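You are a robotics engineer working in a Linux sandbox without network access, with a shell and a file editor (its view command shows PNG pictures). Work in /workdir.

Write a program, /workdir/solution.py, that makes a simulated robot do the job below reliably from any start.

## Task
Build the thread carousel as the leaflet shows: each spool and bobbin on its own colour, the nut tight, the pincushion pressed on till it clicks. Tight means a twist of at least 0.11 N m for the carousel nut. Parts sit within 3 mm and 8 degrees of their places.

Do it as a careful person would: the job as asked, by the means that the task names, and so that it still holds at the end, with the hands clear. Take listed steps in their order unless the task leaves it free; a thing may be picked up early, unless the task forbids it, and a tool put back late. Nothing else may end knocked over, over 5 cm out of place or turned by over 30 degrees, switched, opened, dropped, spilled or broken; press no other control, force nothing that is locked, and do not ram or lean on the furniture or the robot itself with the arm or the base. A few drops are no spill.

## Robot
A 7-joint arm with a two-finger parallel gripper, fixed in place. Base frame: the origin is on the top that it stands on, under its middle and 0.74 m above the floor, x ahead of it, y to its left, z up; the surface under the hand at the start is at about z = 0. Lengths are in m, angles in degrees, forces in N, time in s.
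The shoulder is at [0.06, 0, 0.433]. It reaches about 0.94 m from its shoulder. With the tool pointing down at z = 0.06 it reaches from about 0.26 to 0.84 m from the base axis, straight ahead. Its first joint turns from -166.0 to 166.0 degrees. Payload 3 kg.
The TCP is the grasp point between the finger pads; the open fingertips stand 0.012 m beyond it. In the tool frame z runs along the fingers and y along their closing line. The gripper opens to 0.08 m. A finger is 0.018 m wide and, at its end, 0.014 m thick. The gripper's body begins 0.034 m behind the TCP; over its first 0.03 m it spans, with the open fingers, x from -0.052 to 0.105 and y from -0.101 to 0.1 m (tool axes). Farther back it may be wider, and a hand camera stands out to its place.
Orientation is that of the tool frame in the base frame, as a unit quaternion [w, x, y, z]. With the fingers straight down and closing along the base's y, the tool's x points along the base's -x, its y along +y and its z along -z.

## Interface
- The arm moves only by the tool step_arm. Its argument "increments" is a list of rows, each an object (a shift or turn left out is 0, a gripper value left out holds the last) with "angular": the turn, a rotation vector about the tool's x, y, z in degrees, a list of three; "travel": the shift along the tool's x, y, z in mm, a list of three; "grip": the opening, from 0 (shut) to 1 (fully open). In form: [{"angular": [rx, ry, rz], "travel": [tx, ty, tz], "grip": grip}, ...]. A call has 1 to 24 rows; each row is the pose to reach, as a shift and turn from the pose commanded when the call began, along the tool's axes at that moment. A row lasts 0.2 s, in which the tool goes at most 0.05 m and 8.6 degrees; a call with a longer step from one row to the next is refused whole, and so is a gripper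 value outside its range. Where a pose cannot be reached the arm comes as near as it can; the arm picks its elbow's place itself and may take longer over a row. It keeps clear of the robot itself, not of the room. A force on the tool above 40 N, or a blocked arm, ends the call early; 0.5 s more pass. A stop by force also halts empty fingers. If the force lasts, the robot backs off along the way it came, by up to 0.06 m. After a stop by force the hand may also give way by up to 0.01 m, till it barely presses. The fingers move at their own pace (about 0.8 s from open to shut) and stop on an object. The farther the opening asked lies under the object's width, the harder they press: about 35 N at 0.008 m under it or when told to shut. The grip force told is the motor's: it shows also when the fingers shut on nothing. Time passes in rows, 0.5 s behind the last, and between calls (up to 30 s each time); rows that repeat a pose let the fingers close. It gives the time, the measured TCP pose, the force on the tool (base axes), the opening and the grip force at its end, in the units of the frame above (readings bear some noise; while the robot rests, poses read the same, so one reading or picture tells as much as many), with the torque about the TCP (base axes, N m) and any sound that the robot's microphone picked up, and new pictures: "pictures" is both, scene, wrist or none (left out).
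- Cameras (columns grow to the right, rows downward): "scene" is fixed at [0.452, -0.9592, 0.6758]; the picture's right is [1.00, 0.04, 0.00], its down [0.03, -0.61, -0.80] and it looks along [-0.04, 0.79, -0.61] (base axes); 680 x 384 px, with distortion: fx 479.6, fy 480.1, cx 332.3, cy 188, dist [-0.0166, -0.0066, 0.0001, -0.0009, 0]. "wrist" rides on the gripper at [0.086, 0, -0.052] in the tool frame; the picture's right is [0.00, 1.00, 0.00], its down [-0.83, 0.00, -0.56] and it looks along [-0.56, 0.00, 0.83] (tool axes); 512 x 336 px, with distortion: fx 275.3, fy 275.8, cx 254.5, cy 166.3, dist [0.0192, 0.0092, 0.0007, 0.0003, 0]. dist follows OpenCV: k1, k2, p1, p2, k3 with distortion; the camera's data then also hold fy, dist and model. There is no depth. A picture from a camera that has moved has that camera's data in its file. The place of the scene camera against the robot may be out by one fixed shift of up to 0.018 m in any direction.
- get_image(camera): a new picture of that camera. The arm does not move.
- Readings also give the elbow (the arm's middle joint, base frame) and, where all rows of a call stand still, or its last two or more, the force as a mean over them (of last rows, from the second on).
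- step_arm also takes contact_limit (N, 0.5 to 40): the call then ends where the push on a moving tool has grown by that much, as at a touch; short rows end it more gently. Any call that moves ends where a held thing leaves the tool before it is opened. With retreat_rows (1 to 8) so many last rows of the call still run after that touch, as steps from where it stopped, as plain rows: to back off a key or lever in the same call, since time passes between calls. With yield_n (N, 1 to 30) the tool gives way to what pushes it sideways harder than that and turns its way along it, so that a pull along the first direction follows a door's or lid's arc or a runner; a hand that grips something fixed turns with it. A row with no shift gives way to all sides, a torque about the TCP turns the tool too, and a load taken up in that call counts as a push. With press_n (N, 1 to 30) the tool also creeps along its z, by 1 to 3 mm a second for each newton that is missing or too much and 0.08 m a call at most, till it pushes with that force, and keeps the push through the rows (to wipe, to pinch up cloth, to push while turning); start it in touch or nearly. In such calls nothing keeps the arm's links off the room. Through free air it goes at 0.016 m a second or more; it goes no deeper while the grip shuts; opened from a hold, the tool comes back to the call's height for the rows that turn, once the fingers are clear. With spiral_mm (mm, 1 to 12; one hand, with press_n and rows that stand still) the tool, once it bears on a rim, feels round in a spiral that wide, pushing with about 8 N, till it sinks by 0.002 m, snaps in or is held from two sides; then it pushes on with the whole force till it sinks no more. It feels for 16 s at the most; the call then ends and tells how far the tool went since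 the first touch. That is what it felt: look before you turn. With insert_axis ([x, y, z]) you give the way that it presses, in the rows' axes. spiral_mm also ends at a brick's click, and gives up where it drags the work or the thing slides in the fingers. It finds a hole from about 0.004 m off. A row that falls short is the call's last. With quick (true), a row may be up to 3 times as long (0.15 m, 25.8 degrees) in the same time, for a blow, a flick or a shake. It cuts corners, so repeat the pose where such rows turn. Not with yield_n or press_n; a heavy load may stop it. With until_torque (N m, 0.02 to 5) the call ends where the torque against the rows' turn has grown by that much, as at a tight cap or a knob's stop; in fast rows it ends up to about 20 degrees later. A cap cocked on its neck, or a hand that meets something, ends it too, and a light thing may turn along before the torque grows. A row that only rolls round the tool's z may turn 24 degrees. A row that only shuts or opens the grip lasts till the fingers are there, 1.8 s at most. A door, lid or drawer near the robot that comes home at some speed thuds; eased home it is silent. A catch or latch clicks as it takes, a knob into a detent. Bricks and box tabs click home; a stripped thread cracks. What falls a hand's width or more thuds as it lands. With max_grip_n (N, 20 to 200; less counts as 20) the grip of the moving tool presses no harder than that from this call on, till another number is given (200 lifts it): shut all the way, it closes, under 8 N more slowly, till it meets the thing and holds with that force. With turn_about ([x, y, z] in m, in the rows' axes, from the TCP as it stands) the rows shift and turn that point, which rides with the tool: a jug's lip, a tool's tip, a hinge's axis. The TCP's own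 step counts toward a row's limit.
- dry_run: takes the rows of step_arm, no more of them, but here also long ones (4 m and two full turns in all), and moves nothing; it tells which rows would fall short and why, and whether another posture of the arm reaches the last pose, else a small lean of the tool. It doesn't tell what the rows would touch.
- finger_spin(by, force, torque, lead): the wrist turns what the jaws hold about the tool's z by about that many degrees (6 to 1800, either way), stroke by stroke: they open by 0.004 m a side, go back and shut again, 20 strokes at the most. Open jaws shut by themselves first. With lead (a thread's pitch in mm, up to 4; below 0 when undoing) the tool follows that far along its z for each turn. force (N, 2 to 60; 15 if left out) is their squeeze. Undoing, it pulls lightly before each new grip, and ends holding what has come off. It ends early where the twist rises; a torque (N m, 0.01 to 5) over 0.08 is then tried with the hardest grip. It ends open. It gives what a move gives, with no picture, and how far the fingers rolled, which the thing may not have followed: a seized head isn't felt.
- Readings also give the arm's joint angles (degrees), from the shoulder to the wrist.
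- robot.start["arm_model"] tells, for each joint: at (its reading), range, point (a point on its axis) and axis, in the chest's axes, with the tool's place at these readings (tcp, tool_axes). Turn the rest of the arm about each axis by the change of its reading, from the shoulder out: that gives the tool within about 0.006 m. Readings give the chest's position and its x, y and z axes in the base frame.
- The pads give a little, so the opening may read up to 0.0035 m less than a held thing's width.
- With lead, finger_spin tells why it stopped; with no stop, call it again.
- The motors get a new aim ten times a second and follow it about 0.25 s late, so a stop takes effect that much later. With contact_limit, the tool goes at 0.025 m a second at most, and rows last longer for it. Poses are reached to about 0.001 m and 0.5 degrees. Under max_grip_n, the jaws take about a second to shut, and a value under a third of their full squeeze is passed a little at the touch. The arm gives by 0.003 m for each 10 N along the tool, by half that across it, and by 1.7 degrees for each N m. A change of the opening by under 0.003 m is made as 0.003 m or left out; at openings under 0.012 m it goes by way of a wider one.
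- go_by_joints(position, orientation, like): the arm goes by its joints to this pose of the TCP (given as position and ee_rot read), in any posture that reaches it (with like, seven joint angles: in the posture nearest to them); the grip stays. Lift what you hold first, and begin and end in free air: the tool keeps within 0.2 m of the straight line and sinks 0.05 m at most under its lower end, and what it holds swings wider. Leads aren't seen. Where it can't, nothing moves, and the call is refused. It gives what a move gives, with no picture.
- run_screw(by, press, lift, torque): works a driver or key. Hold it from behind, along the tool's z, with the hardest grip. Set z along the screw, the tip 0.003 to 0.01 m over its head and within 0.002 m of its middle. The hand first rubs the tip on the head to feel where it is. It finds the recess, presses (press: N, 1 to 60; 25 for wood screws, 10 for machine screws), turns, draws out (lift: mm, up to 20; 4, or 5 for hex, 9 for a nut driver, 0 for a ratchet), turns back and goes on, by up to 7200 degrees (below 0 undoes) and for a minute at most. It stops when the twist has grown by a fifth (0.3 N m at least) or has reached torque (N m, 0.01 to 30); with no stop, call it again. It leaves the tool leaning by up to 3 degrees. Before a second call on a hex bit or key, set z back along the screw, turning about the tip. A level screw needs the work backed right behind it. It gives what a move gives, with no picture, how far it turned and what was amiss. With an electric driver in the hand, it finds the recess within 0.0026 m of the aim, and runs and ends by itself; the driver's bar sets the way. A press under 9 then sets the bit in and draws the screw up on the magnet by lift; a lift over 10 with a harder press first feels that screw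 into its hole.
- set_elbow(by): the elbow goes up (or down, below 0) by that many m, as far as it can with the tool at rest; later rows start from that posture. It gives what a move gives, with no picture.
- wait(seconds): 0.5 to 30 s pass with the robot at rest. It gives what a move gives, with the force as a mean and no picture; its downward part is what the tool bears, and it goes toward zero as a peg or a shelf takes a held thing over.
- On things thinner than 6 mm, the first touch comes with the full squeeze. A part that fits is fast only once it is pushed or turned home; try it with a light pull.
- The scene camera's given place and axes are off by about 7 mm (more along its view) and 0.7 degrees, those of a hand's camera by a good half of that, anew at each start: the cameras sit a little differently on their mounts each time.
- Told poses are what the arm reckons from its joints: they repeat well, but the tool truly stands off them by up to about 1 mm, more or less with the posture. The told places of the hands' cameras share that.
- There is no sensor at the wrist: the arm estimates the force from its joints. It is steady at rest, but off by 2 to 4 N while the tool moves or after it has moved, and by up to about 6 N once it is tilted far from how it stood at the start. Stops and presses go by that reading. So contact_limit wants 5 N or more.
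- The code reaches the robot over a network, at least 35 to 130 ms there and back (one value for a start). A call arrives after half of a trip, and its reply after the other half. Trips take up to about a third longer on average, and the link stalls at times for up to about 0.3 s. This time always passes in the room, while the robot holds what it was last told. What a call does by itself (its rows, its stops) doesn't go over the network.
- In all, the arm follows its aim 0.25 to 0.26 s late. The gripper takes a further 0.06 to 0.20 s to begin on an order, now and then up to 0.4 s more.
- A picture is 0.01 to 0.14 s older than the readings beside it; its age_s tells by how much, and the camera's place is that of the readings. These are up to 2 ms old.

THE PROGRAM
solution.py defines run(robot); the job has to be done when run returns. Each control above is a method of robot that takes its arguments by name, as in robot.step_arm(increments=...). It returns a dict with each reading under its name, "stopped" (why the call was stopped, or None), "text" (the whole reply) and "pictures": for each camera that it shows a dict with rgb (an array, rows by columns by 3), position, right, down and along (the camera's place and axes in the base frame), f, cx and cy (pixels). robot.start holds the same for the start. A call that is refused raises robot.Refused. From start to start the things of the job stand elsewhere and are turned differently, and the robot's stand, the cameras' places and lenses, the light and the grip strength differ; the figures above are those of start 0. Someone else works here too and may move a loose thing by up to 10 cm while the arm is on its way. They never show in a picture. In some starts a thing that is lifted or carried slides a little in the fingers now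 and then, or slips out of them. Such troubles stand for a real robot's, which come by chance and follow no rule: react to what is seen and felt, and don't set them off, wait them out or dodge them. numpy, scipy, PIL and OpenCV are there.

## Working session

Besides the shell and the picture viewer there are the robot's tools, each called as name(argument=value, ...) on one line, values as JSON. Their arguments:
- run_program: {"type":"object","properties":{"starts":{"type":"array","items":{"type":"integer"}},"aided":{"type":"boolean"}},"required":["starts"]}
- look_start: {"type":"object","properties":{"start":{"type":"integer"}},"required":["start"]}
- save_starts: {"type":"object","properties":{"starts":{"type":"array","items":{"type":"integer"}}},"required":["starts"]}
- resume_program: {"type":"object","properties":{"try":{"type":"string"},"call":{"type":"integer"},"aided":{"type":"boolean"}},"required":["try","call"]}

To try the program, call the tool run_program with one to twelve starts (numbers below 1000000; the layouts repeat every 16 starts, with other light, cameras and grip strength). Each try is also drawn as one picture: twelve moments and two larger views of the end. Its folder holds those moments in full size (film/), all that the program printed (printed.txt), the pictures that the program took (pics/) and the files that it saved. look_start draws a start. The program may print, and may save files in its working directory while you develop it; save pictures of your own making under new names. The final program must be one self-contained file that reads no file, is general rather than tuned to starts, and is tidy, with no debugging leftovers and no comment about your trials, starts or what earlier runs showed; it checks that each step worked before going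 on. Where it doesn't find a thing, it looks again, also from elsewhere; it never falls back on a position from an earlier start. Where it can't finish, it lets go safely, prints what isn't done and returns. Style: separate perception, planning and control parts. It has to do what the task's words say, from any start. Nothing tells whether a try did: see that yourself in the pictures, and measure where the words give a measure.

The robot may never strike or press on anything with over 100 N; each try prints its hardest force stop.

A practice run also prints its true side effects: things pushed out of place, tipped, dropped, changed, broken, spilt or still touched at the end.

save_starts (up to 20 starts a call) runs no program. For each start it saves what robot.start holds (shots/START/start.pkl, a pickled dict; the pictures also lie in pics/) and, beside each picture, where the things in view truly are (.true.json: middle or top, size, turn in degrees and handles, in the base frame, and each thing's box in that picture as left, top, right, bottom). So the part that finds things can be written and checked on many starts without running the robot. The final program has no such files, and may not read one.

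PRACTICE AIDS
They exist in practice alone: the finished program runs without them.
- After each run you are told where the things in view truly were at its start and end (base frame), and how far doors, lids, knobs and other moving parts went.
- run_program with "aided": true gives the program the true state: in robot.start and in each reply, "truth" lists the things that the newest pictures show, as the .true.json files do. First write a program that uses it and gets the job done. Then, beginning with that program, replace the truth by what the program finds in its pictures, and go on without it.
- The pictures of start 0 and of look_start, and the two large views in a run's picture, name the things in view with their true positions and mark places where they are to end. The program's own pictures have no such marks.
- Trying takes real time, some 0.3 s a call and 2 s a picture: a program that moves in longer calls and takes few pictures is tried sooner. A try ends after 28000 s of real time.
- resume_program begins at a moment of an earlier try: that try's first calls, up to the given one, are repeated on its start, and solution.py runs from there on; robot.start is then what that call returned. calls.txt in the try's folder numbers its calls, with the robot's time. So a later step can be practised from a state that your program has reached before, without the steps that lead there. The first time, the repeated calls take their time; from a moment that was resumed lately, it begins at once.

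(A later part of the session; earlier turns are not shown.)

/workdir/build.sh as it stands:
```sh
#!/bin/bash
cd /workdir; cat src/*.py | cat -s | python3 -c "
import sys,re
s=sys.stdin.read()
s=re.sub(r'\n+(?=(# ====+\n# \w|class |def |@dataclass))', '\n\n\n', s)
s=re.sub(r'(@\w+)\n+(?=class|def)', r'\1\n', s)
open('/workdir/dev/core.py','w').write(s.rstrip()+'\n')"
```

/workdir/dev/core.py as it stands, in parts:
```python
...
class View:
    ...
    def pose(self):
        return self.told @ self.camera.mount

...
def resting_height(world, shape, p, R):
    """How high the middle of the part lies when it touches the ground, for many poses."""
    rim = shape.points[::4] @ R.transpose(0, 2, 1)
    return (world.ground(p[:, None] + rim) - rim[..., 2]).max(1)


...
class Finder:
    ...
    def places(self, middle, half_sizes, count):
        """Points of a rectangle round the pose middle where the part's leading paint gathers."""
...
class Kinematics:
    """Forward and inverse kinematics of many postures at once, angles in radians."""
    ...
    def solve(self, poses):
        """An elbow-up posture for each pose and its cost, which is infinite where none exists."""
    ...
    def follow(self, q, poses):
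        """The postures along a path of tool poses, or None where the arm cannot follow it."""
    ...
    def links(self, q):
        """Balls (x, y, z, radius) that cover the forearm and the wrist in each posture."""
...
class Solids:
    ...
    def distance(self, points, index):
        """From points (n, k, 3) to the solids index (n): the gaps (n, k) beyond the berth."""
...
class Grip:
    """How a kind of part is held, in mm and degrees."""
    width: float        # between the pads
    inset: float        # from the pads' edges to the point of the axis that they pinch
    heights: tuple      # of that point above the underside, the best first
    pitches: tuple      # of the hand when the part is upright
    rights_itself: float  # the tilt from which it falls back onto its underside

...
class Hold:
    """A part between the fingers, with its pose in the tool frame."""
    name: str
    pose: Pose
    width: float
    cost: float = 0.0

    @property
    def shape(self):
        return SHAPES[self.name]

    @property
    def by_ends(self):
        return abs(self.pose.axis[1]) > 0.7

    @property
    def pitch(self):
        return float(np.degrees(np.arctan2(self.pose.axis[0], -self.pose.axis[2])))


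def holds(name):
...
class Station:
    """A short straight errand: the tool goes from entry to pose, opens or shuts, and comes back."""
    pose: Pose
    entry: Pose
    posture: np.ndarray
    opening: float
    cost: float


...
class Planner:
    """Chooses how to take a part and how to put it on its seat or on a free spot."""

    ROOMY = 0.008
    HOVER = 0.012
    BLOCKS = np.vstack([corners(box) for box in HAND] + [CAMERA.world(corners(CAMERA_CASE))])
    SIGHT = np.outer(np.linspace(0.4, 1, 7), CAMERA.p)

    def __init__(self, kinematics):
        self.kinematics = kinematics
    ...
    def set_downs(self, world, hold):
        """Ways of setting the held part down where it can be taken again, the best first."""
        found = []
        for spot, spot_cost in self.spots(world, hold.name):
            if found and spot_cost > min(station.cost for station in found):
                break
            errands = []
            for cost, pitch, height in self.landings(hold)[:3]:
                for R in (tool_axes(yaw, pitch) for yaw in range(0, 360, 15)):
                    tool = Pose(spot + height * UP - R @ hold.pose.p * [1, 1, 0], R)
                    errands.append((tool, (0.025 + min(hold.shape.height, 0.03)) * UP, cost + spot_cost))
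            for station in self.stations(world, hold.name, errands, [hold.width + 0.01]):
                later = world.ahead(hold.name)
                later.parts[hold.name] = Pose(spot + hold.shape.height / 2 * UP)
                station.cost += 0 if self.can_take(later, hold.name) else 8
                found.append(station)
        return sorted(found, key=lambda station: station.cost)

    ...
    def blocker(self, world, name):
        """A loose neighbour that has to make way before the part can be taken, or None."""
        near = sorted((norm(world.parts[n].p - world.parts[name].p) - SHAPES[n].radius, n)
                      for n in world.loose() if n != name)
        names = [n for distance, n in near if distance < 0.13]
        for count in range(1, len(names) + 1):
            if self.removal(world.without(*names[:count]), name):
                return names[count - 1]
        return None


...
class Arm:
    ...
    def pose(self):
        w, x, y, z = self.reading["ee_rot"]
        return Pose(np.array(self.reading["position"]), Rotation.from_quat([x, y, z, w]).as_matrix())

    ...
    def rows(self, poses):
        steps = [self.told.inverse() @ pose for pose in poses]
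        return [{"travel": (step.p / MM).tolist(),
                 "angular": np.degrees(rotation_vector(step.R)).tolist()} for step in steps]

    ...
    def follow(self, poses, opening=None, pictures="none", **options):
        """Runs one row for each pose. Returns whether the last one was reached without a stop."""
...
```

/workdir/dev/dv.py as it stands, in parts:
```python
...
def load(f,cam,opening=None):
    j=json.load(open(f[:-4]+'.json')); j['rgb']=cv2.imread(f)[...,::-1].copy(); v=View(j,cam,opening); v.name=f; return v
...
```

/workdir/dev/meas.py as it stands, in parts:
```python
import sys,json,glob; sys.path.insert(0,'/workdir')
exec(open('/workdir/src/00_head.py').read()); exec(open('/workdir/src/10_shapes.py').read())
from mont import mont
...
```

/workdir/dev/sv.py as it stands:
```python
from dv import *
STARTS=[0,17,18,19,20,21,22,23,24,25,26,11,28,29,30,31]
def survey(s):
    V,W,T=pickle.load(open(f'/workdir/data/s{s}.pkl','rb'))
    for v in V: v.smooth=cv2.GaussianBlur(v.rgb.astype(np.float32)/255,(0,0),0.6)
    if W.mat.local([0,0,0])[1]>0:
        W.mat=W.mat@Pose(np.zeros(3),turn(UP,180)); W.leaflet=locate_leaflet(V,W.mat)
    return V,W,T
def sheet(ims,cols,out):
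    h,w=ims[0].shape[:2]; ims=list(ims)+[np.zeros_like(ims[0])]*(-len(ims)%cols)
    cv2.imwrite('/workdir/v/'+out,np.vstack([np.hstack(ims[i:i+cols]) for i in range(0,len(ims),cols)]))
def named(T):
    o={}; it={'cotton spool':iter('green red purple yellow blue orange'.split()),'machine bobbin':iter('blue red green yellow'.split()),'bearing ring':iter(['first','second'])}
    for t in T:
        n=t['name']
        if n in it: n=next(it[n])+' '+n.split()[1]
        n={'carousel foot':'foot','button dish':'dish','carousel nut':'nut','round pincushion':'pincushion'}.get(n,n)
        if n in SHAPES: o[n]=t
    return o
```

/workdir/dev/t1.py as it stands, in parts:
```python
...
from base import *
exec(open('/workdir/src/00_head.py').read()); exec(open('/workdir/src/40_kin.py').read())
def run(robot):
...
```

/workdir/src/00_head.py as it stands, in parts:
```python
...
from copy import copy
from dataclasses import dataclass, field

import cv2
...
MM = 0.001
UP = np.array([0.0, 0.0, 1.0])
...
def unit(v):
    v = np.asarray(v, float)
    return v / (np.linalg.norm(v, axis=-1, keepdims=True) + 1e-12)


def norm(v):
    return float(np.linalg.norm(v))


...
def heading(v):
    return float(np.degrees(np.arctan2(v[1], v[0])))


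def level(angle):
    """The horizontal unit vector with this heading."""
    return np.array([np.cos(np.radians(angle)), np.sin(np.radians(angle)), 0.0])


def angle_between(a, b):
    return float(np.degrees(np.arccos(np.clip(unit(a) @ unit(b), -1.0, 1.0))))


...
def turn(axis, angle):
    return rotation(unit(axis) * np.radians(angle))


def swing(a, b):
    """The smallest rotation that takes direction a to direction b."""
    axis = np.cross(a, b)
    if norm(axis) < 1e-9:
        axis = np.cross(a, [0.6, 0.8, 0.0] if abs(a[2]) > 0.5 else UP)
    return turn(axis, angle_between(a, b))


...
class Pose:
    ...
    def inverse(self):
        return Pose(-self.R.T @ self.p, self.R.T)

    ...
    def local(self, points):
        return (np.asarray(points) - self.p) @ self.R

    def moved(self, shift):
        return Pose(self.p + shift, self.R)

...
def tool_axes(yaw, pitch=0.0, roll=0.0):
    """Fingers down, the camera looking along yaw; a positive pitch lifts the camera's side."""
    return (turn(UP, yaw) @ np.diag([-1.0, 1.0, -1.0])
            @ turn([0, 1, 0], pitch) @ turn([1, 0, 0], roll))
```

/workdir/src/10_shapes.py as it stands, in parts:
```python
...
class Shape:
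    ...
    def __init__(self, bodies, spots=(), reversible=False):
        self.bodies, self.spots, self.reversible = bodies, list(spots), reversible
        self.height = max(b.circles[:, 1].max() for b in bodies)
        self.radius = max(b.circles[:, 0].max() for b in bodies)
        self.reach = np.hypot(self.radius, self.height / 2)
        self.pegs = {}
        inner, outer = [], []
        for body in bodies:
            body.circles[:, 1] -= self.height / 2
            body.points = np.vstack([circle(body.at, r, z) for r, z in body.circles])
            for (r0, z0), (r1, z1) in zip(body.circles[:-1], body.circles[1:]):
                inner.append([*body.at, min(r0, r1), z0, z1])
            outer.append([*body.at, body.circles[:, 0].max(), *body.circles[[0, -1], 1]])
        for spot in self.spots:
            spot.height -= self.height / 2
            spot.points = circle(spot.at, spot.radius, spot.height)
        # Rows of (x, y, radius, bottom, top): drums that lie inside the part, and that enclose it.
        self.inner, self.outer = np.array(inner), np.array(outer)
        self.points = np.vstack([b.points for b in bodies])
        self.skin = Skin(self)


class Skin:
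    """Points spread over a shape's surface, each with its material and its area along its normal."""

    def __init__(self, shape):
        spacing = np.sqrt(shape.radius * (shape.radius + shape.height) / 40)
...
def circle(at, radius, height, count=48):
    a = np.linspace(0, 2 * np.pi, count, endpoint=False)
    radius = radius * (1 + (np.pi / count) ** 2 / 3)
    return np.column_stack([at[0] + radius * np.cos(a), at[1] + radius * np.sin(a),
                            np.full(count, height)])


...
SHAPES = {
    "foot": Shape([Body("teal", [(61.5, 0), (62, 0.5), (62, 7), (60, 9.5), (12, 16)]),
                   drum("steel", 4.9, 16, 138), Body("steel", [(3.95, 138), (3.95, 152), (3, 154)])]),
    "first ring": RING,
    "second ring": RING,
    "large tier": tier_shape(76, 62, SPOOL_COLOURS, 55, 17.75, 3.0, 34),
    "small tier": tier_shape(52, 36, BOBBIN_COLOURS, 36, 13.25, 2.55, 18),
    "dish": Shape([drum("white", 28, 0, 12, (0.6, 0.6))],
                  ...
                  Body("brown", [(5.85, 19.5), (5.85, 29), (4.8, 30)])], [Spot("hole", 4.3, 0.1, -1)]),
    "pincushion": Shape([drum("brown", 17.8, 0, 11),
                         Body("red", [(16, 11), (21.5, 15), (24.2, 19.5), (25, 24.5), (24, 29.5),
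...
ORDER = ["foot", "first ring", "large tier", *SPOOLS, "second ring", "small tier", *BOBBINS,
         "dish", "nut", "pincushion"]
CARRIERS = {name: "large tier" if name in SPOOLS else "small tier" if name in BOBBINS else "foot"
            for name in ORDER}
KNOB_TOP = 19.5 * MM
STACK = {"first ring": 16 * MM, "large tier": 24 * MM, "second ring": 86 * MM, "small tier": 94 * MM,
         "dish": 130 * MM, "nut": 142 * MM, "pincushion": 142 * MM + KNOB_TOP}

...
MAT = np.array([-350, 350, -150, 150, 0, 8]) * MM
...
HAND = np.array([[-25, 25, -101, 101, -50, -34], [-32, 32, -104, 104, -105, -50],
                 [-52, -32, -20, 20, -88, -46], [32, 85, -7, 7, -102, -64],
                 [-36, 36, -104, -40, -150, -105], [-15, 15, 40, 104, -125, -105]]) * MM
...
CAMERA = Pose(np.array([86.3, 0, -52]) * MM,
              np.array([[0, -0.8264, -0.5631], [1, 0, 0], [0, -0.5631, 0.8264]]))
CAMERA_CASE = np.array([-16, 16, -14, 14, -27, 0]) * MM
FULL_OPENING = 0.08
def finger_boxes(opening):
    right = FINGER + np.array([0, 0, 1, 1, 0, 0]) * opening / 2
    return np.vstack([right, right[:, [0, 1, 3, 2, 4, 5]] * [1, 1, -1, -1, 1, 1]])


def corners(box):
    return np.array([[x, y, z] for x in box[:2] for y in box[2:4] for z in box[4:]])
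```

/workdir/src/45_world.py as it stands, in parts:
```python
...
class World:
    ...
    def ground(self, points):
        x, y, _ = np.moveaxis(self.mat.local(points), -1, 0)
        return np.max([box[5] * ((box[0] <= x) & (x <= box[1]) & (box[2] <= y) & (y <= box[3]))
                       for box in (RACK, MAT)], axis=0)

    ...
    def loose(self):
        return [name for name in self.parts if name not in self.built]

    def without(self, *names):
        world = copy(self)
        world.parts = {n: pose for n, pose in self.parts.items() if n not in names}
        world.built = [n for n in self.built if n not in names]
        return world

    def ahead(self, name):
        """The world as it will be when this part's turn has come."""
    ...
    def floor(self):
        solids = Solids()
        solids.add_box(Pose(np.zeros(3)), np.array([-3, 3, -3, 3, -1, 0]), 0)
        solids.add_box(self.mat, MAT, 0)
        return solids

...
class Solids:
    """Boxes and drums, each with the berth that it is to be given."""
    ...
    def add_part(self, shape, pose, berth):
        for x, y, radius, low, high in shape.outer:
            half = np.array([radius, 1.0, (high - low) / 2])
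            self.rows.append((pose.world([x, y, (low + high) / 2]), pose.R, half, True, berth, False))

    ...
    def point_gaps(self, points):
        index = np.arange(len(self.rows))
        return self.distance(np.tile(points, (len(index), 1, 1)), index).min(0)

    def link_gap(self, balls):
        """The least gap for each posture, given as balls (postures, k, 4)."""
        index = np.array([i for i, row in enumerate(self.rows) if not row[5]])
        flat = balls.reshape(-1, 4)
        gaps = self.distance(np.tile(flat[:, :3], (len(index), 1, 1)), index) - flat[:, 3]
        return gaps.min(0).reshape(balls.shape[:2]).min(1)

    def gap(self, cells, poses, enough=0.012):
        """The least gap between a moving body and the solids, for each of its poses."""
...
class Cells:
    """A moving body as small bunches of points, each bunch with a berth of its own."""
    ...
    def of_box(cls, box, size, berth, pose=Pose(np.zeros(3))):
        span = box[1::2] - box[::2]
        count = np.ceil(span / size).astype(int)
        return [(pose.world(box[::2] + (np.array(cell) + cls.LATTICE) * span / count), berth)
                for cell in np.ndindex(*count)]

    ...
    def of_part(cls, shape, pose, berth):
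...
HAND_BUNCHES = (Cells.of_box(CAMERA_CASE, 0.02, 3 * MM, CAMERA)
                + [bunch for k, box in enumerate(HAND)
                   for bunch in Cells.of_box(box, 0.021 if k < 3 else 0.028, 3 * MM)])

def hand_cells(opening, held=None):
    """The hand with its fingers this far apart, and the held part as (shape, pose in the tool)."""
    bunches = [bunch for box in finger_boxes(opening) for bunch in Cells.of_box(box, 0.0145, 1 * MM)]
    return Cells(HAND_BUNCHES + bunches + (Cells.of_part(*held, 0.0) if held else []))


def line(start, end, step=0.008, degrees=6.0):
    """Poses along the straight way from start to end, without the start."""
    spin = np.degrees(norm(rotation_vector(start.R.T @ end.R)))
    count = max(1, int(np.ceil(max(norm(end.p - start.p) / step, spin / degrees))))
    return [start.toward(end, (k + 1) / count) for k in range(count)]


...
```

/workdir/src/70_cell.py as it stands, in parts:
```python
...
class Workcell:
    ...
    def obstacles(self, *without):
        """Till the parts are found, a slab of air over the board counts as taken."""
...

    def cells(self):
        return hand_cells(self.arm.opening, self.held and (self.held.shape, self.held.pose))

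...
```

View /workdir/v/a.png

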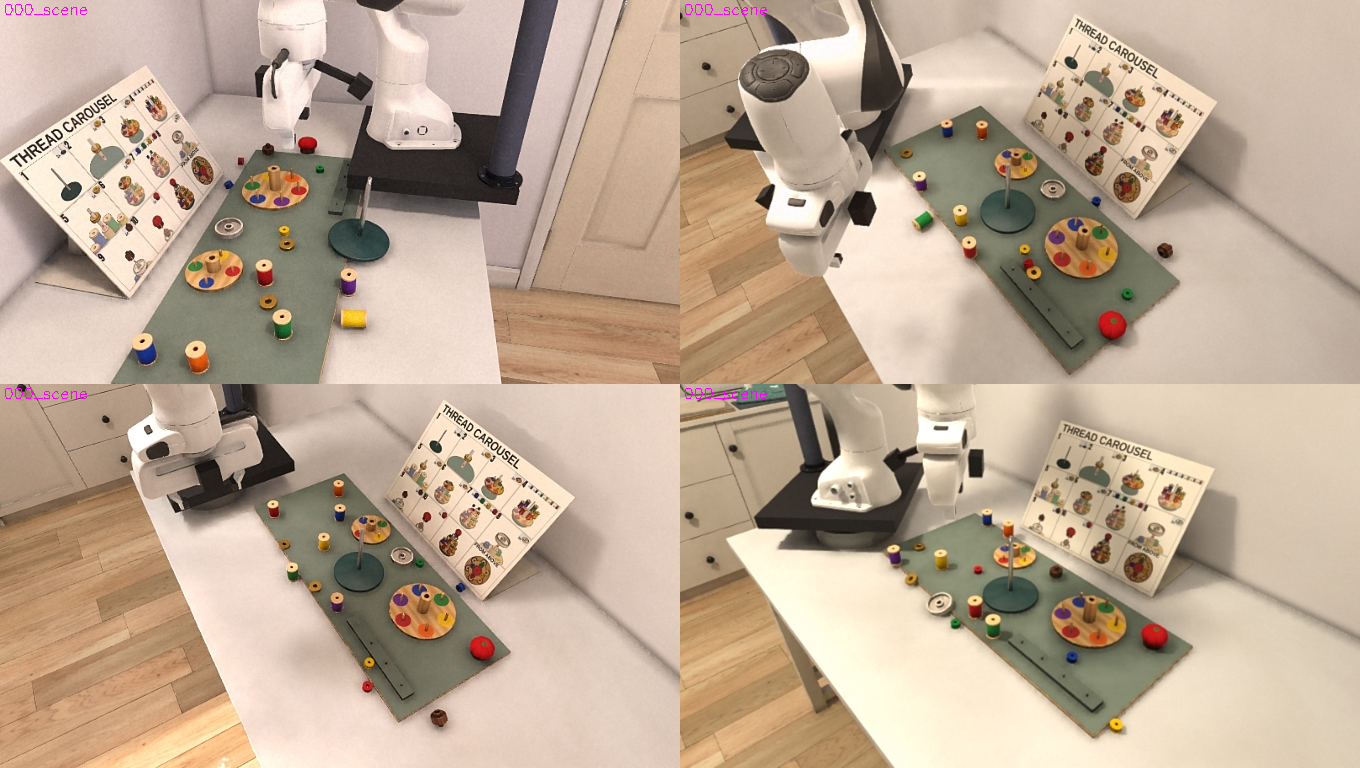

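```bash
cd /workdir && cp -r src src_0840 && cat > src/50_grasp.py <<'EOF'

# =============================================================================
# Planning: grasps, seats and places to set things down
# =============================================================================

@dataclass
class Grip:
    """How a kind of part is held, in mm and degrees."""
    width: float        # between the pads
    inset: float        # from the pads' edges to the point of the axis that they pinch
    heights: tuple      # of that point above the underside, the best first
    pitches: tuple      # the range of the hand's pitch in which the part can be put on
    rights_itself: float  # the tilt from which it falls back onto its underside


GRIPS = {
    "foot": Grip(9.8, 9, (127,), (-30, 45), 3),
    "ring": Grip(29.8, 3, (5, 6.2), (-55, 90), 45),
    "large tier": Grip(25, 7, (51, 55), (-30, 45), 6),
    "small tier": Grip(25, 7, (28, 31), (-30, 45), 10),
    "spool": Grip(28, 7, (22, 30, 36), (-55, 90), 12),
    "bobbin": Grip(20.6, 4, (7, 9, 5), (-55, 90), 38),
    "dish": Grip(56, 4, (7, 9), (-55, 70), 40),
    "nut": Grip(30, 6, (13, 16, 10), (-2, 2), 20),
    "pincushion": Grip(50, 9, (24.5,), (-12, 12), 15),
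}


def grip_of(name):
    return GRIPS.get(name) or GRIPS[name.split()[-1]]


@dataclass
class Hold:
    """A part between the fingers, with its pose in the tool frame."""
    name: str
    pose: Pose

    @classmethod
    def squared(cls, name, pose):
        """Closing fingers centre the part and turn its axis along their closing line or across it."""
        axis = pose.axis * ([0, 1, 0] if abs(pose.axis[1]) > 0.7 else [1, 0, 1])
        R = swing(pose.axis, axis) @ pose.R
        if SHAPES[name].reversible and axis @ [0.25, 0, -1] < 0:
            R = R * [1, -1, -1]
        return cls(name, Pose(pose.p * [1, 0, 1], R))

    @property
    def shape(self):
        return SHAPES[self.name]

    @property
    def by_ends(self):
        return abs(self.pose.axis[1]) > 0.7

    @property
    def width(self):
        return self.shape.height if self.by_ends else grip_of(self.name).width * MM

    @property
    def girth(self):
        """What the open fingers have to pass."""
        return self.width if self.by_ends or self.shape.radius > 0.03 else 2 * self.shape.radius

    @property
    def pitch(self):
        """The hand's pitch when it holds the part upright."""
        return float(np.degrees(np.arctan2(self.pose.axis[0], -self.pose.axis[2])))

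    @property
    def kind(self):
        """Equal for holds that differ too little to matter."""
        return self.by_ends, round(self.pitch / 3), *np.rint(self.pose.p / (0.7 * MM))


@dataclass
class Station:
    """A short straight errand: the tool goes from entry to pose, opens or shuts, and comes back."""
    pose: Pose
    back: np.ndarray
    hold: Hold
    opening: float
    cost: float
    posture: np.ndarray = None

    @property
    def entry(self):
        return self.pose.moved(self.back)


def pinches(name, part, rolls, skews):
    """Yields (tool pose, hold, cost) for pinching the part as it lies, askew by an angle in skews."""
    shape, grip = SHAPES[name], grip_of(name)
    bearing = turn(UP, heading(part.axis))
    for pitch, roll in product((0, -10, 10, -20, 20, -28, 28, -36, 36, 45, 55, 65), rolls):
        leaning_tool = bearing @ tool_axes(0, pitch, roll)
        for R in YAWS @ leaning_tool:
            lean = np.degrees(np.arcsin(min(abs(part.axis @ R[:, 1]), 1)))
            skew = min(lean, 90 - lean) if shape.radius < 0.02 else lean
            if not skews[0] <= skew + abs(roll) / 2 < skews[1]:
                continue
            held = Hold.squared(name, Pose(np.zeros(3), R.T @ part.R))
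            heights = [shape.height / 2 / MM] if held.by_ends else grip.heights
            cost = (skew / 12) ** 2 + (roll / 15) ** 2
            for inset, thin in ((grip.inset, 0.0), (2.8, 1.2))[:1 + (grip.inset > 3 and lean > 25)]:
                # The pinch lies toward the corner of the pads that is lowest now, or will be later.
                for side in {round(np.clip(angle / 25, -1, 1), 1) for angle in (pitch, held.pitch)}:
                    pinch = np.array([(inset - 9) * side, 0, 12 - inset]) * MM
                    for rank, height in enumerate(heights):
                        at = pinch + (shape.height / 2 - height * MM) * held.pose.axis
                        yield Pose(part.p - R @ at, R), Hold(name, Pose(at, held.pose.R)), cost + thin + 0.3 * rank


class Planner:
    """Chooses how to take a part and how to put it on its seat or on a free spot."""

    ROOMY = 0.008
    HOVER = 0.012
    BATCH = 150
    BLOCKS = np.vstack([corners(box) for box in HAND] + [CAMERA.world(corners(CAMERA_CASE))])
    SIGHT = np.outer(np.linspace(0.4, 1, 7), CAMERA.p)

    def __init__(self, kinematics):
        self.kinematics = kinematics
        self.refused = []
        self.site = None

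    def rated(self, errands, touchable, things):
        """The errands within reach and clear, their costs grown by the arm's strain and by tight places."""
        postures, strains = self.kinematics.solve([e.entry for e in errands] + [e.pose for e in errands])
        costs = strains.reshape(2, -1).max(0) + [e.cost for e in errands]
        sights = np.vstack([e.pose.world(self.SIGHT) for e in errands])
        costs += 1.5 * (things.point_gaps(sights).reshape(len(errands), -1).min(1) < 0.006)
        room, found = np.full(len(errands), self.ROOMY), []
        for opening in {e.opening for e in errands}:
            cells = hand_cells(opening)
            live = np.nonzero((costs < 30) & [e.opening == opening for e in errands])[0]
            for solids, share in ((touchable, 0), (things, 0), (things, 1), (things, 0.35), (things, 0.7)):
                if len(live):
                    poses = [errands[k].pose.moved(share * errands[k].back) for k in live]
                    gaps = solids.gap(cells, poses, self.ROOMY if solids is things else 0.001)
                    if solids is things:
                        room[live] = np.minimum(room[live], gaps)
                    live = live[gaps > 0]
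            found += [replace(errands[k], posture=postures[k], cost=costs[k] + 2 * (1 - room[k] / self.ROOMY) ** 2)
                      for k in live]
        return found

    def feasible(self, world, name, errands):
        """Yields the errands that can be done, the cheapest about first."""
        errands = [e for e in errands if e.pose.world(self.BLOCKS)[:, 2].min() > 0.002 and not any(
            norm(e.pose.p - t.p) < 0.01 and norm(e.pose.R - t.R) < 0.35 for t in self.refused)]
        errands.sort(key=lambda errand: errand.cost)
        touchable, things, solids = world.floor(), world.things(name), world.obstacles(name)
        if name in world.parts:
            touchable.add_part(SHAPES[name], world.parts[name], 0.0)
        ready = []
        while errands:
            ready = sorted(ready + self.rated(errands[:self.BATCH], touchable, things), key=lambda s: s.cost)
            errands = errands[self.BATCH:]
            while ready and (not errands or ready[0].cost < errands[0].cost + 0.3):
                station = ready.pop(0)
                path = self.kinematics.follow(station.posture, line(station.entry, station.pose, 0.03))
                if path is not None and solids.link_gap(self.kinematics.links(path)).min() > 0:
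                    yield station

    def picks(self, world, name, price, rough=False):
        """Yields ways of taking the part. price gives the cost of a hold, or None if it is of no use."""
        part, prices, errands = world.parts[name], {}, []
        rolls, skews = ((0, -9, 9, -18, 18), (6, 32)) if rough else ((0,), (0, 6))
        for tool, hold, cost in pinches(name, part, rolls, skews):
            if hold.kind not in prices:
                prices[hold.kind] = price(hold)
            if prices[hold.kind] is None:
                continue
            cost += prices[hold.kind]
            rise = unit(UP - tool.R[2, 1] * tool.R[:, 1])
            lift = 0.025 + max(0.012, (part.p - tool.p) @ rise + hold.shape.extent(rise @ part.axis) + 0.006)
            backs = [(lift * rise, 0)] + [(-0.06 * tool.axis, 1)] * bool(0.5 < -rise @ tool.axis < 0.9)
            for (back, slanted), (play, tight) in product(backs, ((0.013, 0), (0.007, 0.6), (0.021, 0.9))[:2 + rough]):
                opening = min(hold.girth + play, FULL_OPENING)
                errands.append(Station(tool, back, hold, opening, cost + slanted + tight))
        return self.feasible(world, name, errands)

    def seating(self, world, hold):
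        """The best way of bringing the held part down its post or peg as far as the hand can go, or None."""
        seat, rise = world.seat(hold.name)
        opening = max(hold.width, min(hold.girth, hold.width + 0.002)) + 0.007
        tools = [seat @ Pose(np.zeros(3), R) @ hold.pose.inverse() for R in YAWS]
        drops = np.arange(0, max(rise - 0.005, 0.001), 0.002)
        least = 0.0
        if CARRIERS[hold.name] == "foot":
            post = Solids()
            post.add_part(SHAPES["foot"], world.parts["foot"], 0.5 * MM)
            gaps = post.gap(hand_cells(opening), [tools[0].moved(d * seat.axis) for d in drops], 0.002)
            if gaps[-1] < 0.001:
                return None
            least = drops[np.nonzero(np.append(0, gaps) < 0.001)[0][-1]]
        errands = [Station(tool.moved(drop * seat.axis), (rise + self.HOVER - drop) * seat.axis, hold, opening,
                           250 * (drop - least))
                   for drop in (least, least + 0.002, least + 0.005) if drop <= drops[-1] + 1e-6 for tool in tools]
        return next(self.feasible(world.without(hold.name), hold.name, errands), None)

    def transfer(self, world, name, limit=6.0):
        """The best way of taking the part so that it can go straight onto its seat, or None."""
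        low, high = grip_of(name).pitches
        best, seatings = None, {}
        for pick in self.picks(world, name, lambda hold: abs(hold.pitch) / 45
                               if not hold.by_ends and low - 1 < hold.pitch < high + 1 else None):
            if pick.cost >= limit - 0.3:
                break
            if pick.hold.kind not in seatings:
                seatings[pick.hold.kind] = self.seating(world, pick.hold)
            seating = seatings[pick.hold.kind]
            if seating and pick.cost + seating.cost < limit:
                best, limit = pick, pick.cost + seating.cost
        return best

    def landings(self, hold):
        """The hand's pitches for setting the part down, as (cost, pitch, height of the TCP), the best first."""
        rights_itself = grip_of(hold.name).rights_itself
        pitches = np.append(np.arange(-28, 76, 4), np.clip(hold.pitch, -28, 72))
        ups = np.column_stack([np.sin(np.radians(pitches)), 0 * pitches, -np.cos(np.radians(pitches))])
        fingers = np.vstack([corners(box) for box in finger_boxes(hold.width + 0.008)])
        touches, *hand = (berth - (points @ ups.T).min(0) for points, berth in (
            (hold.pose.world(hold.shape.points[::4]), 0), (fingers, 1.2 * MM), (self.BLOCKS, 3.5 * MM)))
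        falls = np.maximum(np.max(hand, axis=0) - touches, 0)
        tilts = np.degrees(np.arccos(np.clip(ups @ hold.pose.axis, -1, 1)))
        if hold.shape.reversible:
            tilts = np.minimum(tilts, 180 - tilts)
        costs = np.where(tilts <= rights_itself, 1.5 * tilts / rights_itself, np.inf)
        if hold.shape.radius < 0.03:
            costs = np.where(np.abs(tilts - 90) < 14, 6 + np.abs(tilts - 90) / 14 + np.abs(pitches) / 30, costs)
        if hold.name in ("nut", "pincushion"):
            costs = np.where(np.isinf(costs), 2 + tilts / 16 + np.abs(pitches) / 90, costs)
        costs = costs + 300 * falls + np.maximum(pitches - 45, 0) / 60
        return [(costs[k], pitches[k], touches[k] + falls[k]) for k in np.argsort(costs)
                if costs[k] < np.inf and falls[k] < 0.006]

    def removal(self, world, name):
        """The best way of taking the part so that it can be set down elsewhere, or None."""
        def price(hold):
            return min((cost + abs(hold.pitch) / 90 for cost, _, _ in self.landings(hold)[:1]), default=None)

        neat = next(self.picks(world, name, price), None)
        if neat and neat.cost < 5:
            return neat
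        rough = next(self.picks(world, name, price, rough=True), None)
        return min(filter(None, (neat, rough)), key=lambda station: station.cost, default=None)

    def can_take(self, world, name, limit=3.5):
        pick = next(self.picks(world, name, lambda hold: 0.0), None)
        return pick is not None and pick.cost < limit

    def blocker(self, world, name):
        """A loose neighbour that has to make way before the part can be taken, or None."""
        near = sorted((norm(world.parts[n].p - world.parts[name].p) - SHAPES[n].radius, n)
                      for n in world.loose() if n != name)
        names = [n for distance, n in near if distance < 0.13][:4]
        for count in range(1, len(names) + 1):
            if self.removal(world.without(*names[:count]), name):
                return names[count - 1]
        return None

    def mat_points(self, world, edge):
        x, y = np.meshgrid(*(np.arange(MAT[k] + edge, MAT[k + 1] - edge, 0.01) for k in (0, 2)))
        return world.mat.world(np.column_stack([x.ravel(), y.ravel(), np.full(x.size, MAT[5])]))

    def choose_site(self, world):
        """Settles where on the mat the foot is to stand. Returns the parts that lie in the way there."""
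        radius = SHAPES["foot"].radius
        points = self.mat_points(world, radius)
        names = [name for name in world.parts if name != "foot"]
        gaps = np.array([np.linalg.norm((points - world.parts[name].p)[:, :2], axis=1) - radius
                         - max(SHAPES[name].radius, SHAPES[name].height / 2) for name in names])
        efforts = np.array([10 if SHAPES[name].pegs else 1 for name in names])
        costs = (efforts @ (gaps < 0.012) + ((np.hypot(*points.T[:2]) - 0.5) / 0.12) ** 2
                 + (np.maximum(world.mat.local(points)[:, 1], 0) / 0.03) ** 2
                 + 100 * (world.things(*world.parts).point_gaps(points + 0.008 * UP) < radius + 0.008))
        self.site = points[costs.argmin()]
        return [name for name, gap in zip(names, gaps[:, costs.argmin()]) if gap < 0.012]

    def spots(self, world, name):
        """Free level places on the mat, clear of the carousel to be, with their costs, the best first."""
        if name == "foot":
            return [(self.site, 0.0)]
        shape, things = SHAPES[name], world.things(name)
        points = self.mat_points(world, shape.radius + (0.004 if shape.radius > 0.03 else 0.015))
        room = np.min([things.point_gaps(points + z * UP) for z in (0.005, 0.03)], axis=0) - shape.radius
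        site = world.parts["foot"].p if "foot" in world.built else self.site
        costs = ((np.maximum(0.05 - room, 0) / 0.025) ** 2 + ((np.hypot(*points.T[:2]) - 0.54) / 0.15) ** 2
                 + (np.maximum(0.19 - np.linalg.norm((points - site)[:, :2], axis=1), 0) / 0.03) ** 2
                 + (np.maximum(world.mat.local(points)[:, 1] - 0.05, 0) / 0.06) ** 2)
        chosen = []
        for k in np.argsort(costs):
            if len(chosen) < 10 and room[k] > 0.006 and all(norm(points[k] - p) > 0.035 for p, _ in chosen):
                chosen.append((points[k], costs[k]))
        return chosen

    def set_downs(self, world, hold):
        """Ways of setting the held part down where it can be taken again, the best first."""
        world, found = world.without(hold.name), []
        back = (0.025 + min(hold.shape.height, 0.03)) * UP
        landings = self.landings(hold)
        for spot, spot_cost in self.spots(world, hold.name):
            if found and spot_cost + landings[0][0] > min(station.cost for station in found):
                break
            errands = [Station(Pose(spot + height * UP - R @ hold.pose.p * [1, 1, 0], R), back, hold,
                               hold.girth + 0.008, cost + spot_cost)
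                       for cost, pitch, height in landings[:4] for R in YAWS @ tool_axes(0, pitch)]
            station = next(self.feasible(world, hold.name, errands), None)
            if station and "foot" in world.built:
                later = world.ahead(hold.name)
                later.parts[hold.name] = Pose(spot + hold.shape.height / 2 * UP)
                station.cost += 0 if self.can_take(later, hold.name) else 8
            found += filter(None, [station])
        return sorted(found, key=lambda station: station.cost)
EOF
python3 - <<'EOF'
import re
p='/workdir/src/00_head.py'; s=open(p).read()
s=s.replace("from dataclasses import dataclass, field\n","from dataclasses import dataclass, field, replace\nfrom functools import lru_cache\nfrom itertools import product\n")
s+='''

YAWS = np.array([turn(UP, angle) for angle in range(0, 360, 10)])
'''
open(p,'w').write(s)
p='/workdir/src/10_shapes.py'; s=open(p).read()
s=s.replace("""        self.skin = Skin(self)

""","""        self.skin = Skin(self)

    def extent(self, cosine):
        \"\"\"How far the part reaches from its middle in a direction with this cosine to its axis.\"\"\"
        return abs(cosine) * self.height / 2 + max(1 - cosine ** 2, 0) ** 0.5 * self.radius

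""",1)
s=s.replace('"nut": 142 * MM, "pincushion": 142 * MM + KNOB_TOP}','"nut": 142.8 * MM, "pincushion": 143.2 * MM + KNOB_TOP}')
open(p,'w').write(s)
p='/workdir/src/45_world.py'; s=open(p).read()
s=s.replace('''def hand_cells(opening, held=None):
    """The hand with its fingers this far apart, and the held part as (shape, pose in the tool)."""
    bunches = [bunch for box in finger_boxes(opening) for bunch in Cells.of_box(box, 0.0145, 1 * MM)]
    return Cells(HAND_BUNCHES + bunches + (Cells.of_part(*held, 0.0) if held else []))
''','''@lru_cache(maxsize=32)
def hand_bunches(opening):
    return HAND_BUNCHES + [bunch for box in finger_boxes(opening) for bunch in Cells.of_box(box, 0.0145, 1 * MM)]


def hand_cells(opening, hold=None):
    """The hand with its fingers this far apart, and the part that it holds."""
    return Cells(hand_bunches(round(opening, 4)) + (Cells.of_part(hold.shape, hold.pose, 0.0) if hold else []))
''')
open(p,'w').write(s)
p='/workdir/src/70_cell.py'; s=open(p).read()
s=s.replace("hand_cells(self.arm.opening, self.held and (self.held.shape, self.held.pose))","hand_cells(self.arm.opening, self.held)")
open(p,'w').write(s)
EOF
cat > dev/plan.py <<'EOF'
from sv import *
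from multiprocessing import Pool
def desc(st): 
    return 'c%.1f(y%.0f p%.0f r%.0f o%.0f)'%(st.cost,heading(-st.pose.R[:,0]),np.degrees(np.arcsin(st.pose.R[2,0])),np.degrees(np.arcsin(st.pose.R[2,1])),st.opening*1e3)
def setup(s):
    st=pickle.load(open(f'/workdir/shots/{s%16}/start.pkl','rb')); K=Kinematics(st); W,S=pickle.load(open(f'/workdir/data/d{s}.pkl','rb')); W.built=[]
    if s==20: W.parts['second ring']=Pose(np.array([.192,-.108,.012]))
    if s==18: W.parts['first ring']=Pose(np.array([.542,-.333,.012]))
    return W,Planner(K)
def one(s):
    W,P=setup(s); out=[]; t=time.time()
    def stage(n,depth=0):
        r=P.removal(W,n)
        if not r:
            b=P.blocker(W,n); out.append(f'{n} blocked by {b}')
            return b and depth<2 and stage(b,depth+1)
        d=P.set_downs(W,r.hold)
        if not d: out.append(f'{n} NO SPOT'); return False
        q=d[0].pose@r.hold.pose; tilt=angle_between(q.axis,UP); out.append('stage %s psi%.0f%s %s->%s tilt %.0f'%(n,r.hold.pitch,'E'*r.hold.by_ends,desc(r),desc(d[0]),tilt))
        rest=0 if tilt<60 or (tilt>120 and SHAPES[n].reversible) else 90
        if n=='nut': rest=0 if tilt<28 else 38 if tilt<62 else 90 if tilt<115 else 134
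        a=level(heading(q.axis))*np.sin(np.radians(rest))+UP*np.cos(np.radians(rest)); R=swing(q.axis,a)@q.R
        W.parts[n]=Pose(np.array([*q.p[:2],resting_height(W,SHAPES[n],q.p[None],R[None])[0]]),R); return True
    f=W.parts['foot']
    if np.ptp(W.ground(f.p+circle((0,0),.055,0)))>0:
        for n in P.choose_site(W): stage(n)
        out.append('site %s'%W.mat.local(P.site).round(2)); stage('foot')
    W.built=['foot']
    for n in ORDER[1:]:
        if n=='large tier':
            for m in ORDER[3:]:
                if not P.can_take(W.ahead(m),m): out.append('early'); stage(m)
        for k in range(6):
            r=P.transfer(W,n)
            if r or not stage(n): break
        if not r: out.append(n+' FAILED')
        elif r.cost>2.5 or abs(r.hold.pitch)>30: out.append('%s psi%.0f %s->%s'%(n,r.hold.pitch,desc(r),desc(P.seating(W,r.hold))))
        W.parts[n]=W.seat(n)[0]; W.built.append(n)
    return '%d %.0fs '%(s,time.time()-t)+' | '.join(out)
if __name__=='__main__':
    with Pool(2) as p:
        for r in p.imap(one,[int(a) for a in sys.argv[1:]] or STARTS): print(r,flush=True)
EOF
./build.sh; cd dev; export OMP_NUM_THREADS=1 OPENBLAS_NUM_THREADS=1; timeout 550 python3 plan.py 17 26 29 22 20 18 11 31
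```

```text
multiprocessing.pool.RemoteTraceback: 
"""
Traceback (most recent call last):
  File "/workdir/dev/plan.py", line 32, in one
    if not P.can_take(W.ahead(m),m): out.append('early'); stage(m)
                                                          ~~~~~^^^
  File "/workdir/dev/plan.py", line 19, in stage
    q=d[0].pose@r.hold.pose; tilt=angle_between(q.axis,UP); out.append('stage %s psi%.0f%s %s->%s tilt %.0f'%(n,r.hold.pitch,'E'*r.hold.by_ends,desc(r),desc(d[0]),tilt))
                                                                                                                             ~~~^~~~~~~~~~~~~~~
TypeError: can't multiply sequence by non-int of type 'numpy.bool'
"""

The above exception was the direct cause of the following exception:

Traceback (most recent call last):
  File "/workdir/dev/plan.py", line 42, in <module>
    for r in p.imap(one,[int(a) for a in sys.argv[1:]] or STARTS): print(r,flush=True)
             ~~~~~~^^^^^^^^^^^^^^^^^^^^^^^^^^^^^^^^^^^^^^^^^^^^^^
TypeError: can't multiply sequence by non-int of type 'numpy.bool'
```

```bash
cd /workdir && sed -i 's/return abs(self.pose.axis\[1\]) > 0.7/return bool(abs(self.pose.axis[1]) > 0.7)/; s/\[:1 + (grip.inset > 3 and lean > 25)\]/[:1 + bool(grip.inset > 3 and abs(part.axis[2]) < 0.95)]/' src/50_grasp.py && ./build.sh; cd dev; export OMP_NUM_THREADS=1 OPENBLAS_NUM_THREADS=1; timeout 550 python3 plan.py 17 26 29 22 20 18 11 31
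```

```text
17 76s early | nut blocked by None | early | stage pincushion psi32 c1.0(y129 p20 r-8 o63)->c1.8(y20 p32 r0 o58) tilt 0 | yellow spool psi-45 c1.4(y-92 p45 r0 o42)->c1.1(y-60 p-45 r-0 o36) | green bobbin psi70 c1.9(y91 p-20 r0 o34)->c1.5(y140 p70 r0 o28) | blue bobbin psi90 c2.5(y-93 p0 r0 o34)->c1.0(y-106 p90 r-0 o28) | nut blocked by None | nut FAILED
26 56s stage first ring psi22 c1.5(y-15 p28 r8 o43)->c1.2(y10 p22 r0 o38) tilt 0 | early | stage nut psi157 c11.6(y-155 p20 r8 o43)->c10.5(y110 p56 r0 o38) tilt 101 | yellow spool psi-36 c1.6(y-164 p-36 r0 o42)->c0.5(y-14 p-36 r-0 o36) | green spool psi-53 c1.4(y88 p36 r0 o42)->c0.9(y-20 p-53 r-0 o36) | red bobbin psi-42 c1.6(y97 p-10 r0 o34)->c1.1(y-154 p-42 r0 o28) | stage nut psi70 c3.1(y110 p-20 r8 o43)->c2.4(y60 p52 r0 o38) tilt 18 | stage pincushion psi22 c0.3(y180 p0 r0 o63)->c0.5(y60 p22 r0 o58) tilt 0
29 54s red spool psi-36 c1.0(y-141 p-36 r0 o42)->c0.0(y-161 p-36 r-0 o36) | blue bobbin psi80 c2.7(y97 p-10 r0 o34)->c2.3(y-45 p80 r-0 o28) | stage nut psi171 c13.5(y175 p36 r0 o43)->c10.7(y60 p48 r0 o38) tilt 123 | stage nut psi124 c8.8(y60 p-10 r0 o43)->c7.7(y60 p32 r0 o38) tilt 92 | stage nut psi80 c4.3(y60 p-10 r9 o43)->c5.1(y60 p48 r0 o38) tilt 32 | stage nut psi38 c0.5(y60 p0 r0 o43)->c0.5(y60 p38 r0 o38) tilt 0 | stage pincushion psi27 c0.4(y-161 p28 r0 o63)->c0.5(y50 p27 r0 o58) tilt 0
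22 40s first ring psi14 c2.7(y-80 p36 r0 o43)->c1.0(y29 p14 r-0 o37) | early | stage yellow bobbin psi-59 c8.9(y153 p36 r0 o34)->c2.8(y-170 p-24 r0 o28) tilt 35 | yellow spool psi-36 c0.9(y-160 p-36 r0 o42)->c0.4(y-11 p-36 r-0 o36) | green spool psi-45 c1.6(y-94 p45 r0 o42)->c0.9(y-11 p-45 r-0 o36)
20 30s purple spool psi-36 c1.0(y117 p-36 r0 o42)->c0.3(y117 p-36 r0 o36) | second ring psi36 c1.8(y20 p36 r0 o43)->c1.0(y-40 p36 r-0 o37)
18 52s first ring blocked by red bobbin | stage red bobbin psi34 c3.1(y-30 p0 r-9 o34)->c1.5(y-20 p32 r0 o28) tilt 2 | green spool psi-45 c1.2(y-128 p45 r0 o42)->c0.4(y64 p-45 r0 o36) | yellow bobbin psi36 c1.2(y-93 p36 r0 o34)->c1.2(y66 p36 r0 o28) | stage nut psi10E c7.4(y133 p10 r0 o43)->c6.9(y160 p0 r0 o38) tilt 90 | stage nut psi-45 c1.9(y70 p45 r0 o43)->c2.1(y-170 p-28 r0 o38) tilt 17
11 37s stage first ring psi-0 c0.0(y106 p0 r0 o43)->c0.3(y-130 p-0 r0 o38) tilt 0 | site [-0.04 -0.08  0.01] | stage foot psi23 c0.5(y141 p28 r0 o23)->c0.0(y70 p23 r0 o18) tilt 0 | yellow spool psi-45 c1.3(y-173 p45 r0 o42)->c0.0(y-111 p-45 r-0 o36) | red bobbin psi80 c2.0(y-172 p-10 r0 o34)->c1.6(y-26 p80 r-0 o28) | yellow bobbin psi-28 c2.5(y139 p-28 r0 o34)->c1.0(y-141 p-28 r0 o28) | green bobbin psi36 c1.3(y37 p36 r0 o34)->c1.0(y87 p36 r-0 o28)
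31 38s site [ 0.   -0.08  0.01] | stage foot psi-0 c0.0(y-47 p0 r0 o23)->c0.0(y-50 p-0 r0 o18) tilt 0 | early | stage red spool psi38 c1.9(y34 p36 r7 o42)->c0.8(y30 p38 r0 o37) tilt 0 | green spool psi-45 c2.1(y-91 p45 r0 o42)->c0.9(y-23 p-45 r0 o36) | second ring psi36 c3.1(y-17 p36 r0 o43)->c1.0(y27 p36 r0 o37)
```

```bash
cd /workdir/dev; export OMP_NUM_THREADS=1 OPENBLAS_NUM_THREADS=1; cat > why.py <<'EOF'
from plan import *
for a in sys.argv[1:]:
    s,n=a.split(':'); W,P=setup(int(s)); W.built=['foot']; K=P.kinematics
    p=W.parts[n]; print(a,p.p.round(3),'r %.2f'%norm(p.p[:2]),'mat',W.mat.local(p.p).round(3),'yaw',heading(W.mat.R[:,0]),'axis',p.axis.round(2),'leaf',W.mat.local(W.leaflet.p).round(3),sorted([(round(norm((q.p-p.p)[:2]),3),k) for k,q in W.parts.items()])[1:3])
    got=[]; P.feasible=lambda w,nm,e: got.append(e)
    for rough in (False,True):
        P.picks(W,n,lambda h:0,rough); e=[x for x in got[-1] if x.pose.world(P.BLOCKS)[:,2].min()>.002]
        t=W.floor(); t.add_part(SHAPES[n],p,0); r=sorted(P.rated(e,t,W.things(n)),key=lambda x:x.cost); print(len(e),len(r))
        for x in r[:8]:
            path=K.follow(x.posture,line(x.entry,x.pose,.03)); print(desc(x),np.degrees(x.posture).round(),path is not None and (W.obstacles(n).link_gap(K.links(path))*1e3).round(1))
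EOF
python3 why.py 17:nut
```

```text
17:nut [0.845 0.306 0.023] r 0.90 mat [0.289 0.118 0.023] yaw 1.2999999999986998 axis [0. 0. 1.] leaf [0.041 0.18  0.002] [(0.139, 'large tier'), (0.2, 'blue bobbin')]
3672 4
c1.7(y-119 p45 r0 o43) [ 8. 83. 22. 50. 36. 24. 94.] [ 10.1 -10.3]
c2.3(y-119 p45 r0 o37) [ 8. 83. 22. 50. 36. 24. 94.] [ 10.1 -10.3]
c2.7(y-119 p45 r0 o43) [ 1. 75. 26. 66. 40. 19. 85.] [18.3 -9.9]
c3.3(y-119 p45 r0 o37) [ 1. 75. 26. 66. 40. 19. 85.] [18.3 -9.9]
20736 18
c3.0(y-159 p36 r-7 o43) [   9.   81.   18.   57.   -7.    9. -191.] [ -9.3 -25.4]
c3.4(y-159 p28 r-8 o43) [  15.   81.   10.   50.    6.   22. -194.] [15.3 -3.6]
c3.6(y-109 p36 r7 o43) [14. 80. 13. 52. 31. 23. 99.] [17.3 -4.5]
c3.6(y-159 p36 r-7 o37) [   9.   81.   18.   57.   -7.    9. -191.] [ -9.3 -25.4]
c3.9(y-159 p36 r-7 o51) [   9.   81.   18.   57.   -7.    9. -191.] [ -9.3 -25.4]
c4.0(y-159 p36 r-7 o43) [   6.   73.   19.   74.  -11.    1. -187.] [  0.3 -14.7 -26.8]
c4.0(y-159 p28 r-8 o37) [  15.   81.   10.   50.    6.   22. -194.] [15.3 -3.6]
c4.2(y-109 p36 r7 o37) [14. 80. 13. 52. 31. 23. 99.] [17.3 -4.5]
```

```bash
cd /workdir/dev; export OMP_NUM_THREADS=1 OPENBLAS_NUM_THREADS=1; cat > why.py <<'EOF'
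from plan import *
for a in sys.argv[1:]:
    s,n=a.split(':'); W,P=setup(int(s)); W.built=['foot']; K=P.kinematics; W=W.ahead(n)
    p=W.parts[n]; print(a,p.p.round(3),'r %.2f'%norm(p.p[:2]),'foot',W.parts['foot'].p.round(2),'mat',W.mat.local(p.p).round(3),'yaw',heading(W.mat.R[:,0]),'axis',p.axis.round(2),'leaf',W.mat.local(W.leaflet.p).round(3),sorted([(round(norm((q.p-p.p)[:2]),3),k) for k,q in W.parts.items()])[1:3])
    got=[]; P.feasible=lambda w,nm,e: got.append(e)
    for rough in (False,True):
        P.picks(W,n,lambda h:0,rough); e=[x for x in got[-1] if x.pose.world(P.BLOCKS)[:,2].min()>.002]
        t=W.floor(); t.add_part(SHAPES[n],p,0); r=sorted(P.rated(e,t,W.things(n)),key=lambda x:x.cost); print(len(e),len(r))
        for x in r[:6]:
            path=K.follow(x.posture,line(x.entry,x.pose,.03)); print(desc(x),np.degrees(x.posture).round(),path is not None and (W.obstacles(n).link_gap(K.links(path))*1e3).round(1))
            if path is not None:
                b=K.links(path)[-1]; S=W.obstacles(n); g=S.distance(np.tile(b[:,:3],(len(S.rows),1,1)),np.arange(len(S.rows)))-b[:,3]; i,j=np.unravel_index(g.argmin(),g.shape); print('    ',j,b[j].round(2),S.rows[i][0].round(2),S.rows[i][2].round(3))
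EOF
python3 why.py 17:nut
```

```text
17:nut [0.845 0.306 0.023] r 0.90 foot [0.56 0.16 0.09] mat [0.289 0.118 0.023] yaw 1.2999999999986998 axis [0. 0. 1.] leaf [0.041 0.18  0.002] [(0.272, 'red spool'), (0.276, 'orange spool')]
3672 8
c1.6(y-119 p45 r0 o43) [ 8. 83. 22. 50. 36. 24. 94.] [  9.8 -13.9]
     3 [0.61 0.18 0.21 0.08] [0.56 0.16 0.14] [0.028 1.    0.006]
c1.7(y-119 p55 r0 o43) [ 1. 86. 36. 52. 41. 20. 78.] [ -3.1 -17.9]
     3 [0.61 0.17 0.21 0.08] [0.56 0.16 0.14] [0.028 1.    0.006]
c2.2(y-119 p45 r0 o37) [ 8. 83. 22. 50. 36. 24. 94.] [  9.8 -13.9]
     3 [0.61 0.18 0.21 0.08] [0.56 0.16 0.14] [0.028 1.    0.006]
c2.3(y-119 p55 r0 o37) [ 1. 86. 36. 52. 41. 20. 78.] [ -3.1 -17.9]
     3 [0.61 0.17 0.21 0.08] [0.56 0.16 0.14] [0.028 1.    0.006]
c2.6(y-119 p45 r0 o43) [ 1. 75. 26. 66. 40. 19. 85.] [  5.6 -13.5]
     3 [0.61 0.18 0.21 0.08] [0.56 0.16 0.14] [0.028 1.    0.006]
c2.7(y-119 p55 r0 o43) [-9. 81. 41. 67. 44. 16. 68.] False
20736 54
c2.0(y-109 p45 r6 o43) [ 6. 82. 26. 55. 34. 18. 86.] [  6.5 -14.4]
     3 [0.61 0.18 0.21 0.08] [0.56 0.16 0.14] [0.028 1.    0.006]
c2.1(y61 p-28 r-8 o43) [ 17.  80.   8.  52.  12.  22. -52.] [18.2 -6.1]
     3 [0.6  0.2  0.22 0.08] [0.56 0.16 0.14] [0.028 1.    0.006]
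c2.2(y-109 p55 r5 o43) [-1. 86. 39. 55. 38. 17. 71.] [ -6.7 -18.5]
     3 [0.61 0.18 0.21 0.08] [0.56 0.16 0.14] [0.028 1.    0.006]
c2.2(y-109 p36 r7 o43) [14. 80. 13. 52. 31. 23. 99.] [17.1 -8.4]
     3 [0.61 0.19 0.22 0.08] [0.56 0.16 0.14] [0.028 1.    0.006]
c2.3(y-129 p55 r-5 o43) [ 2. 86. 33. 50. 44. 23. 83.] False
c2.6(y-159 p36 r-7 o43) [   9.   81.   18.   57.   -7.    9. -191.] [ -9.3 -28.6]
     3 [0.59 0.19 0.2  0.08] [0.56 0.16 0.14] [0.028 1.    0.006]
```

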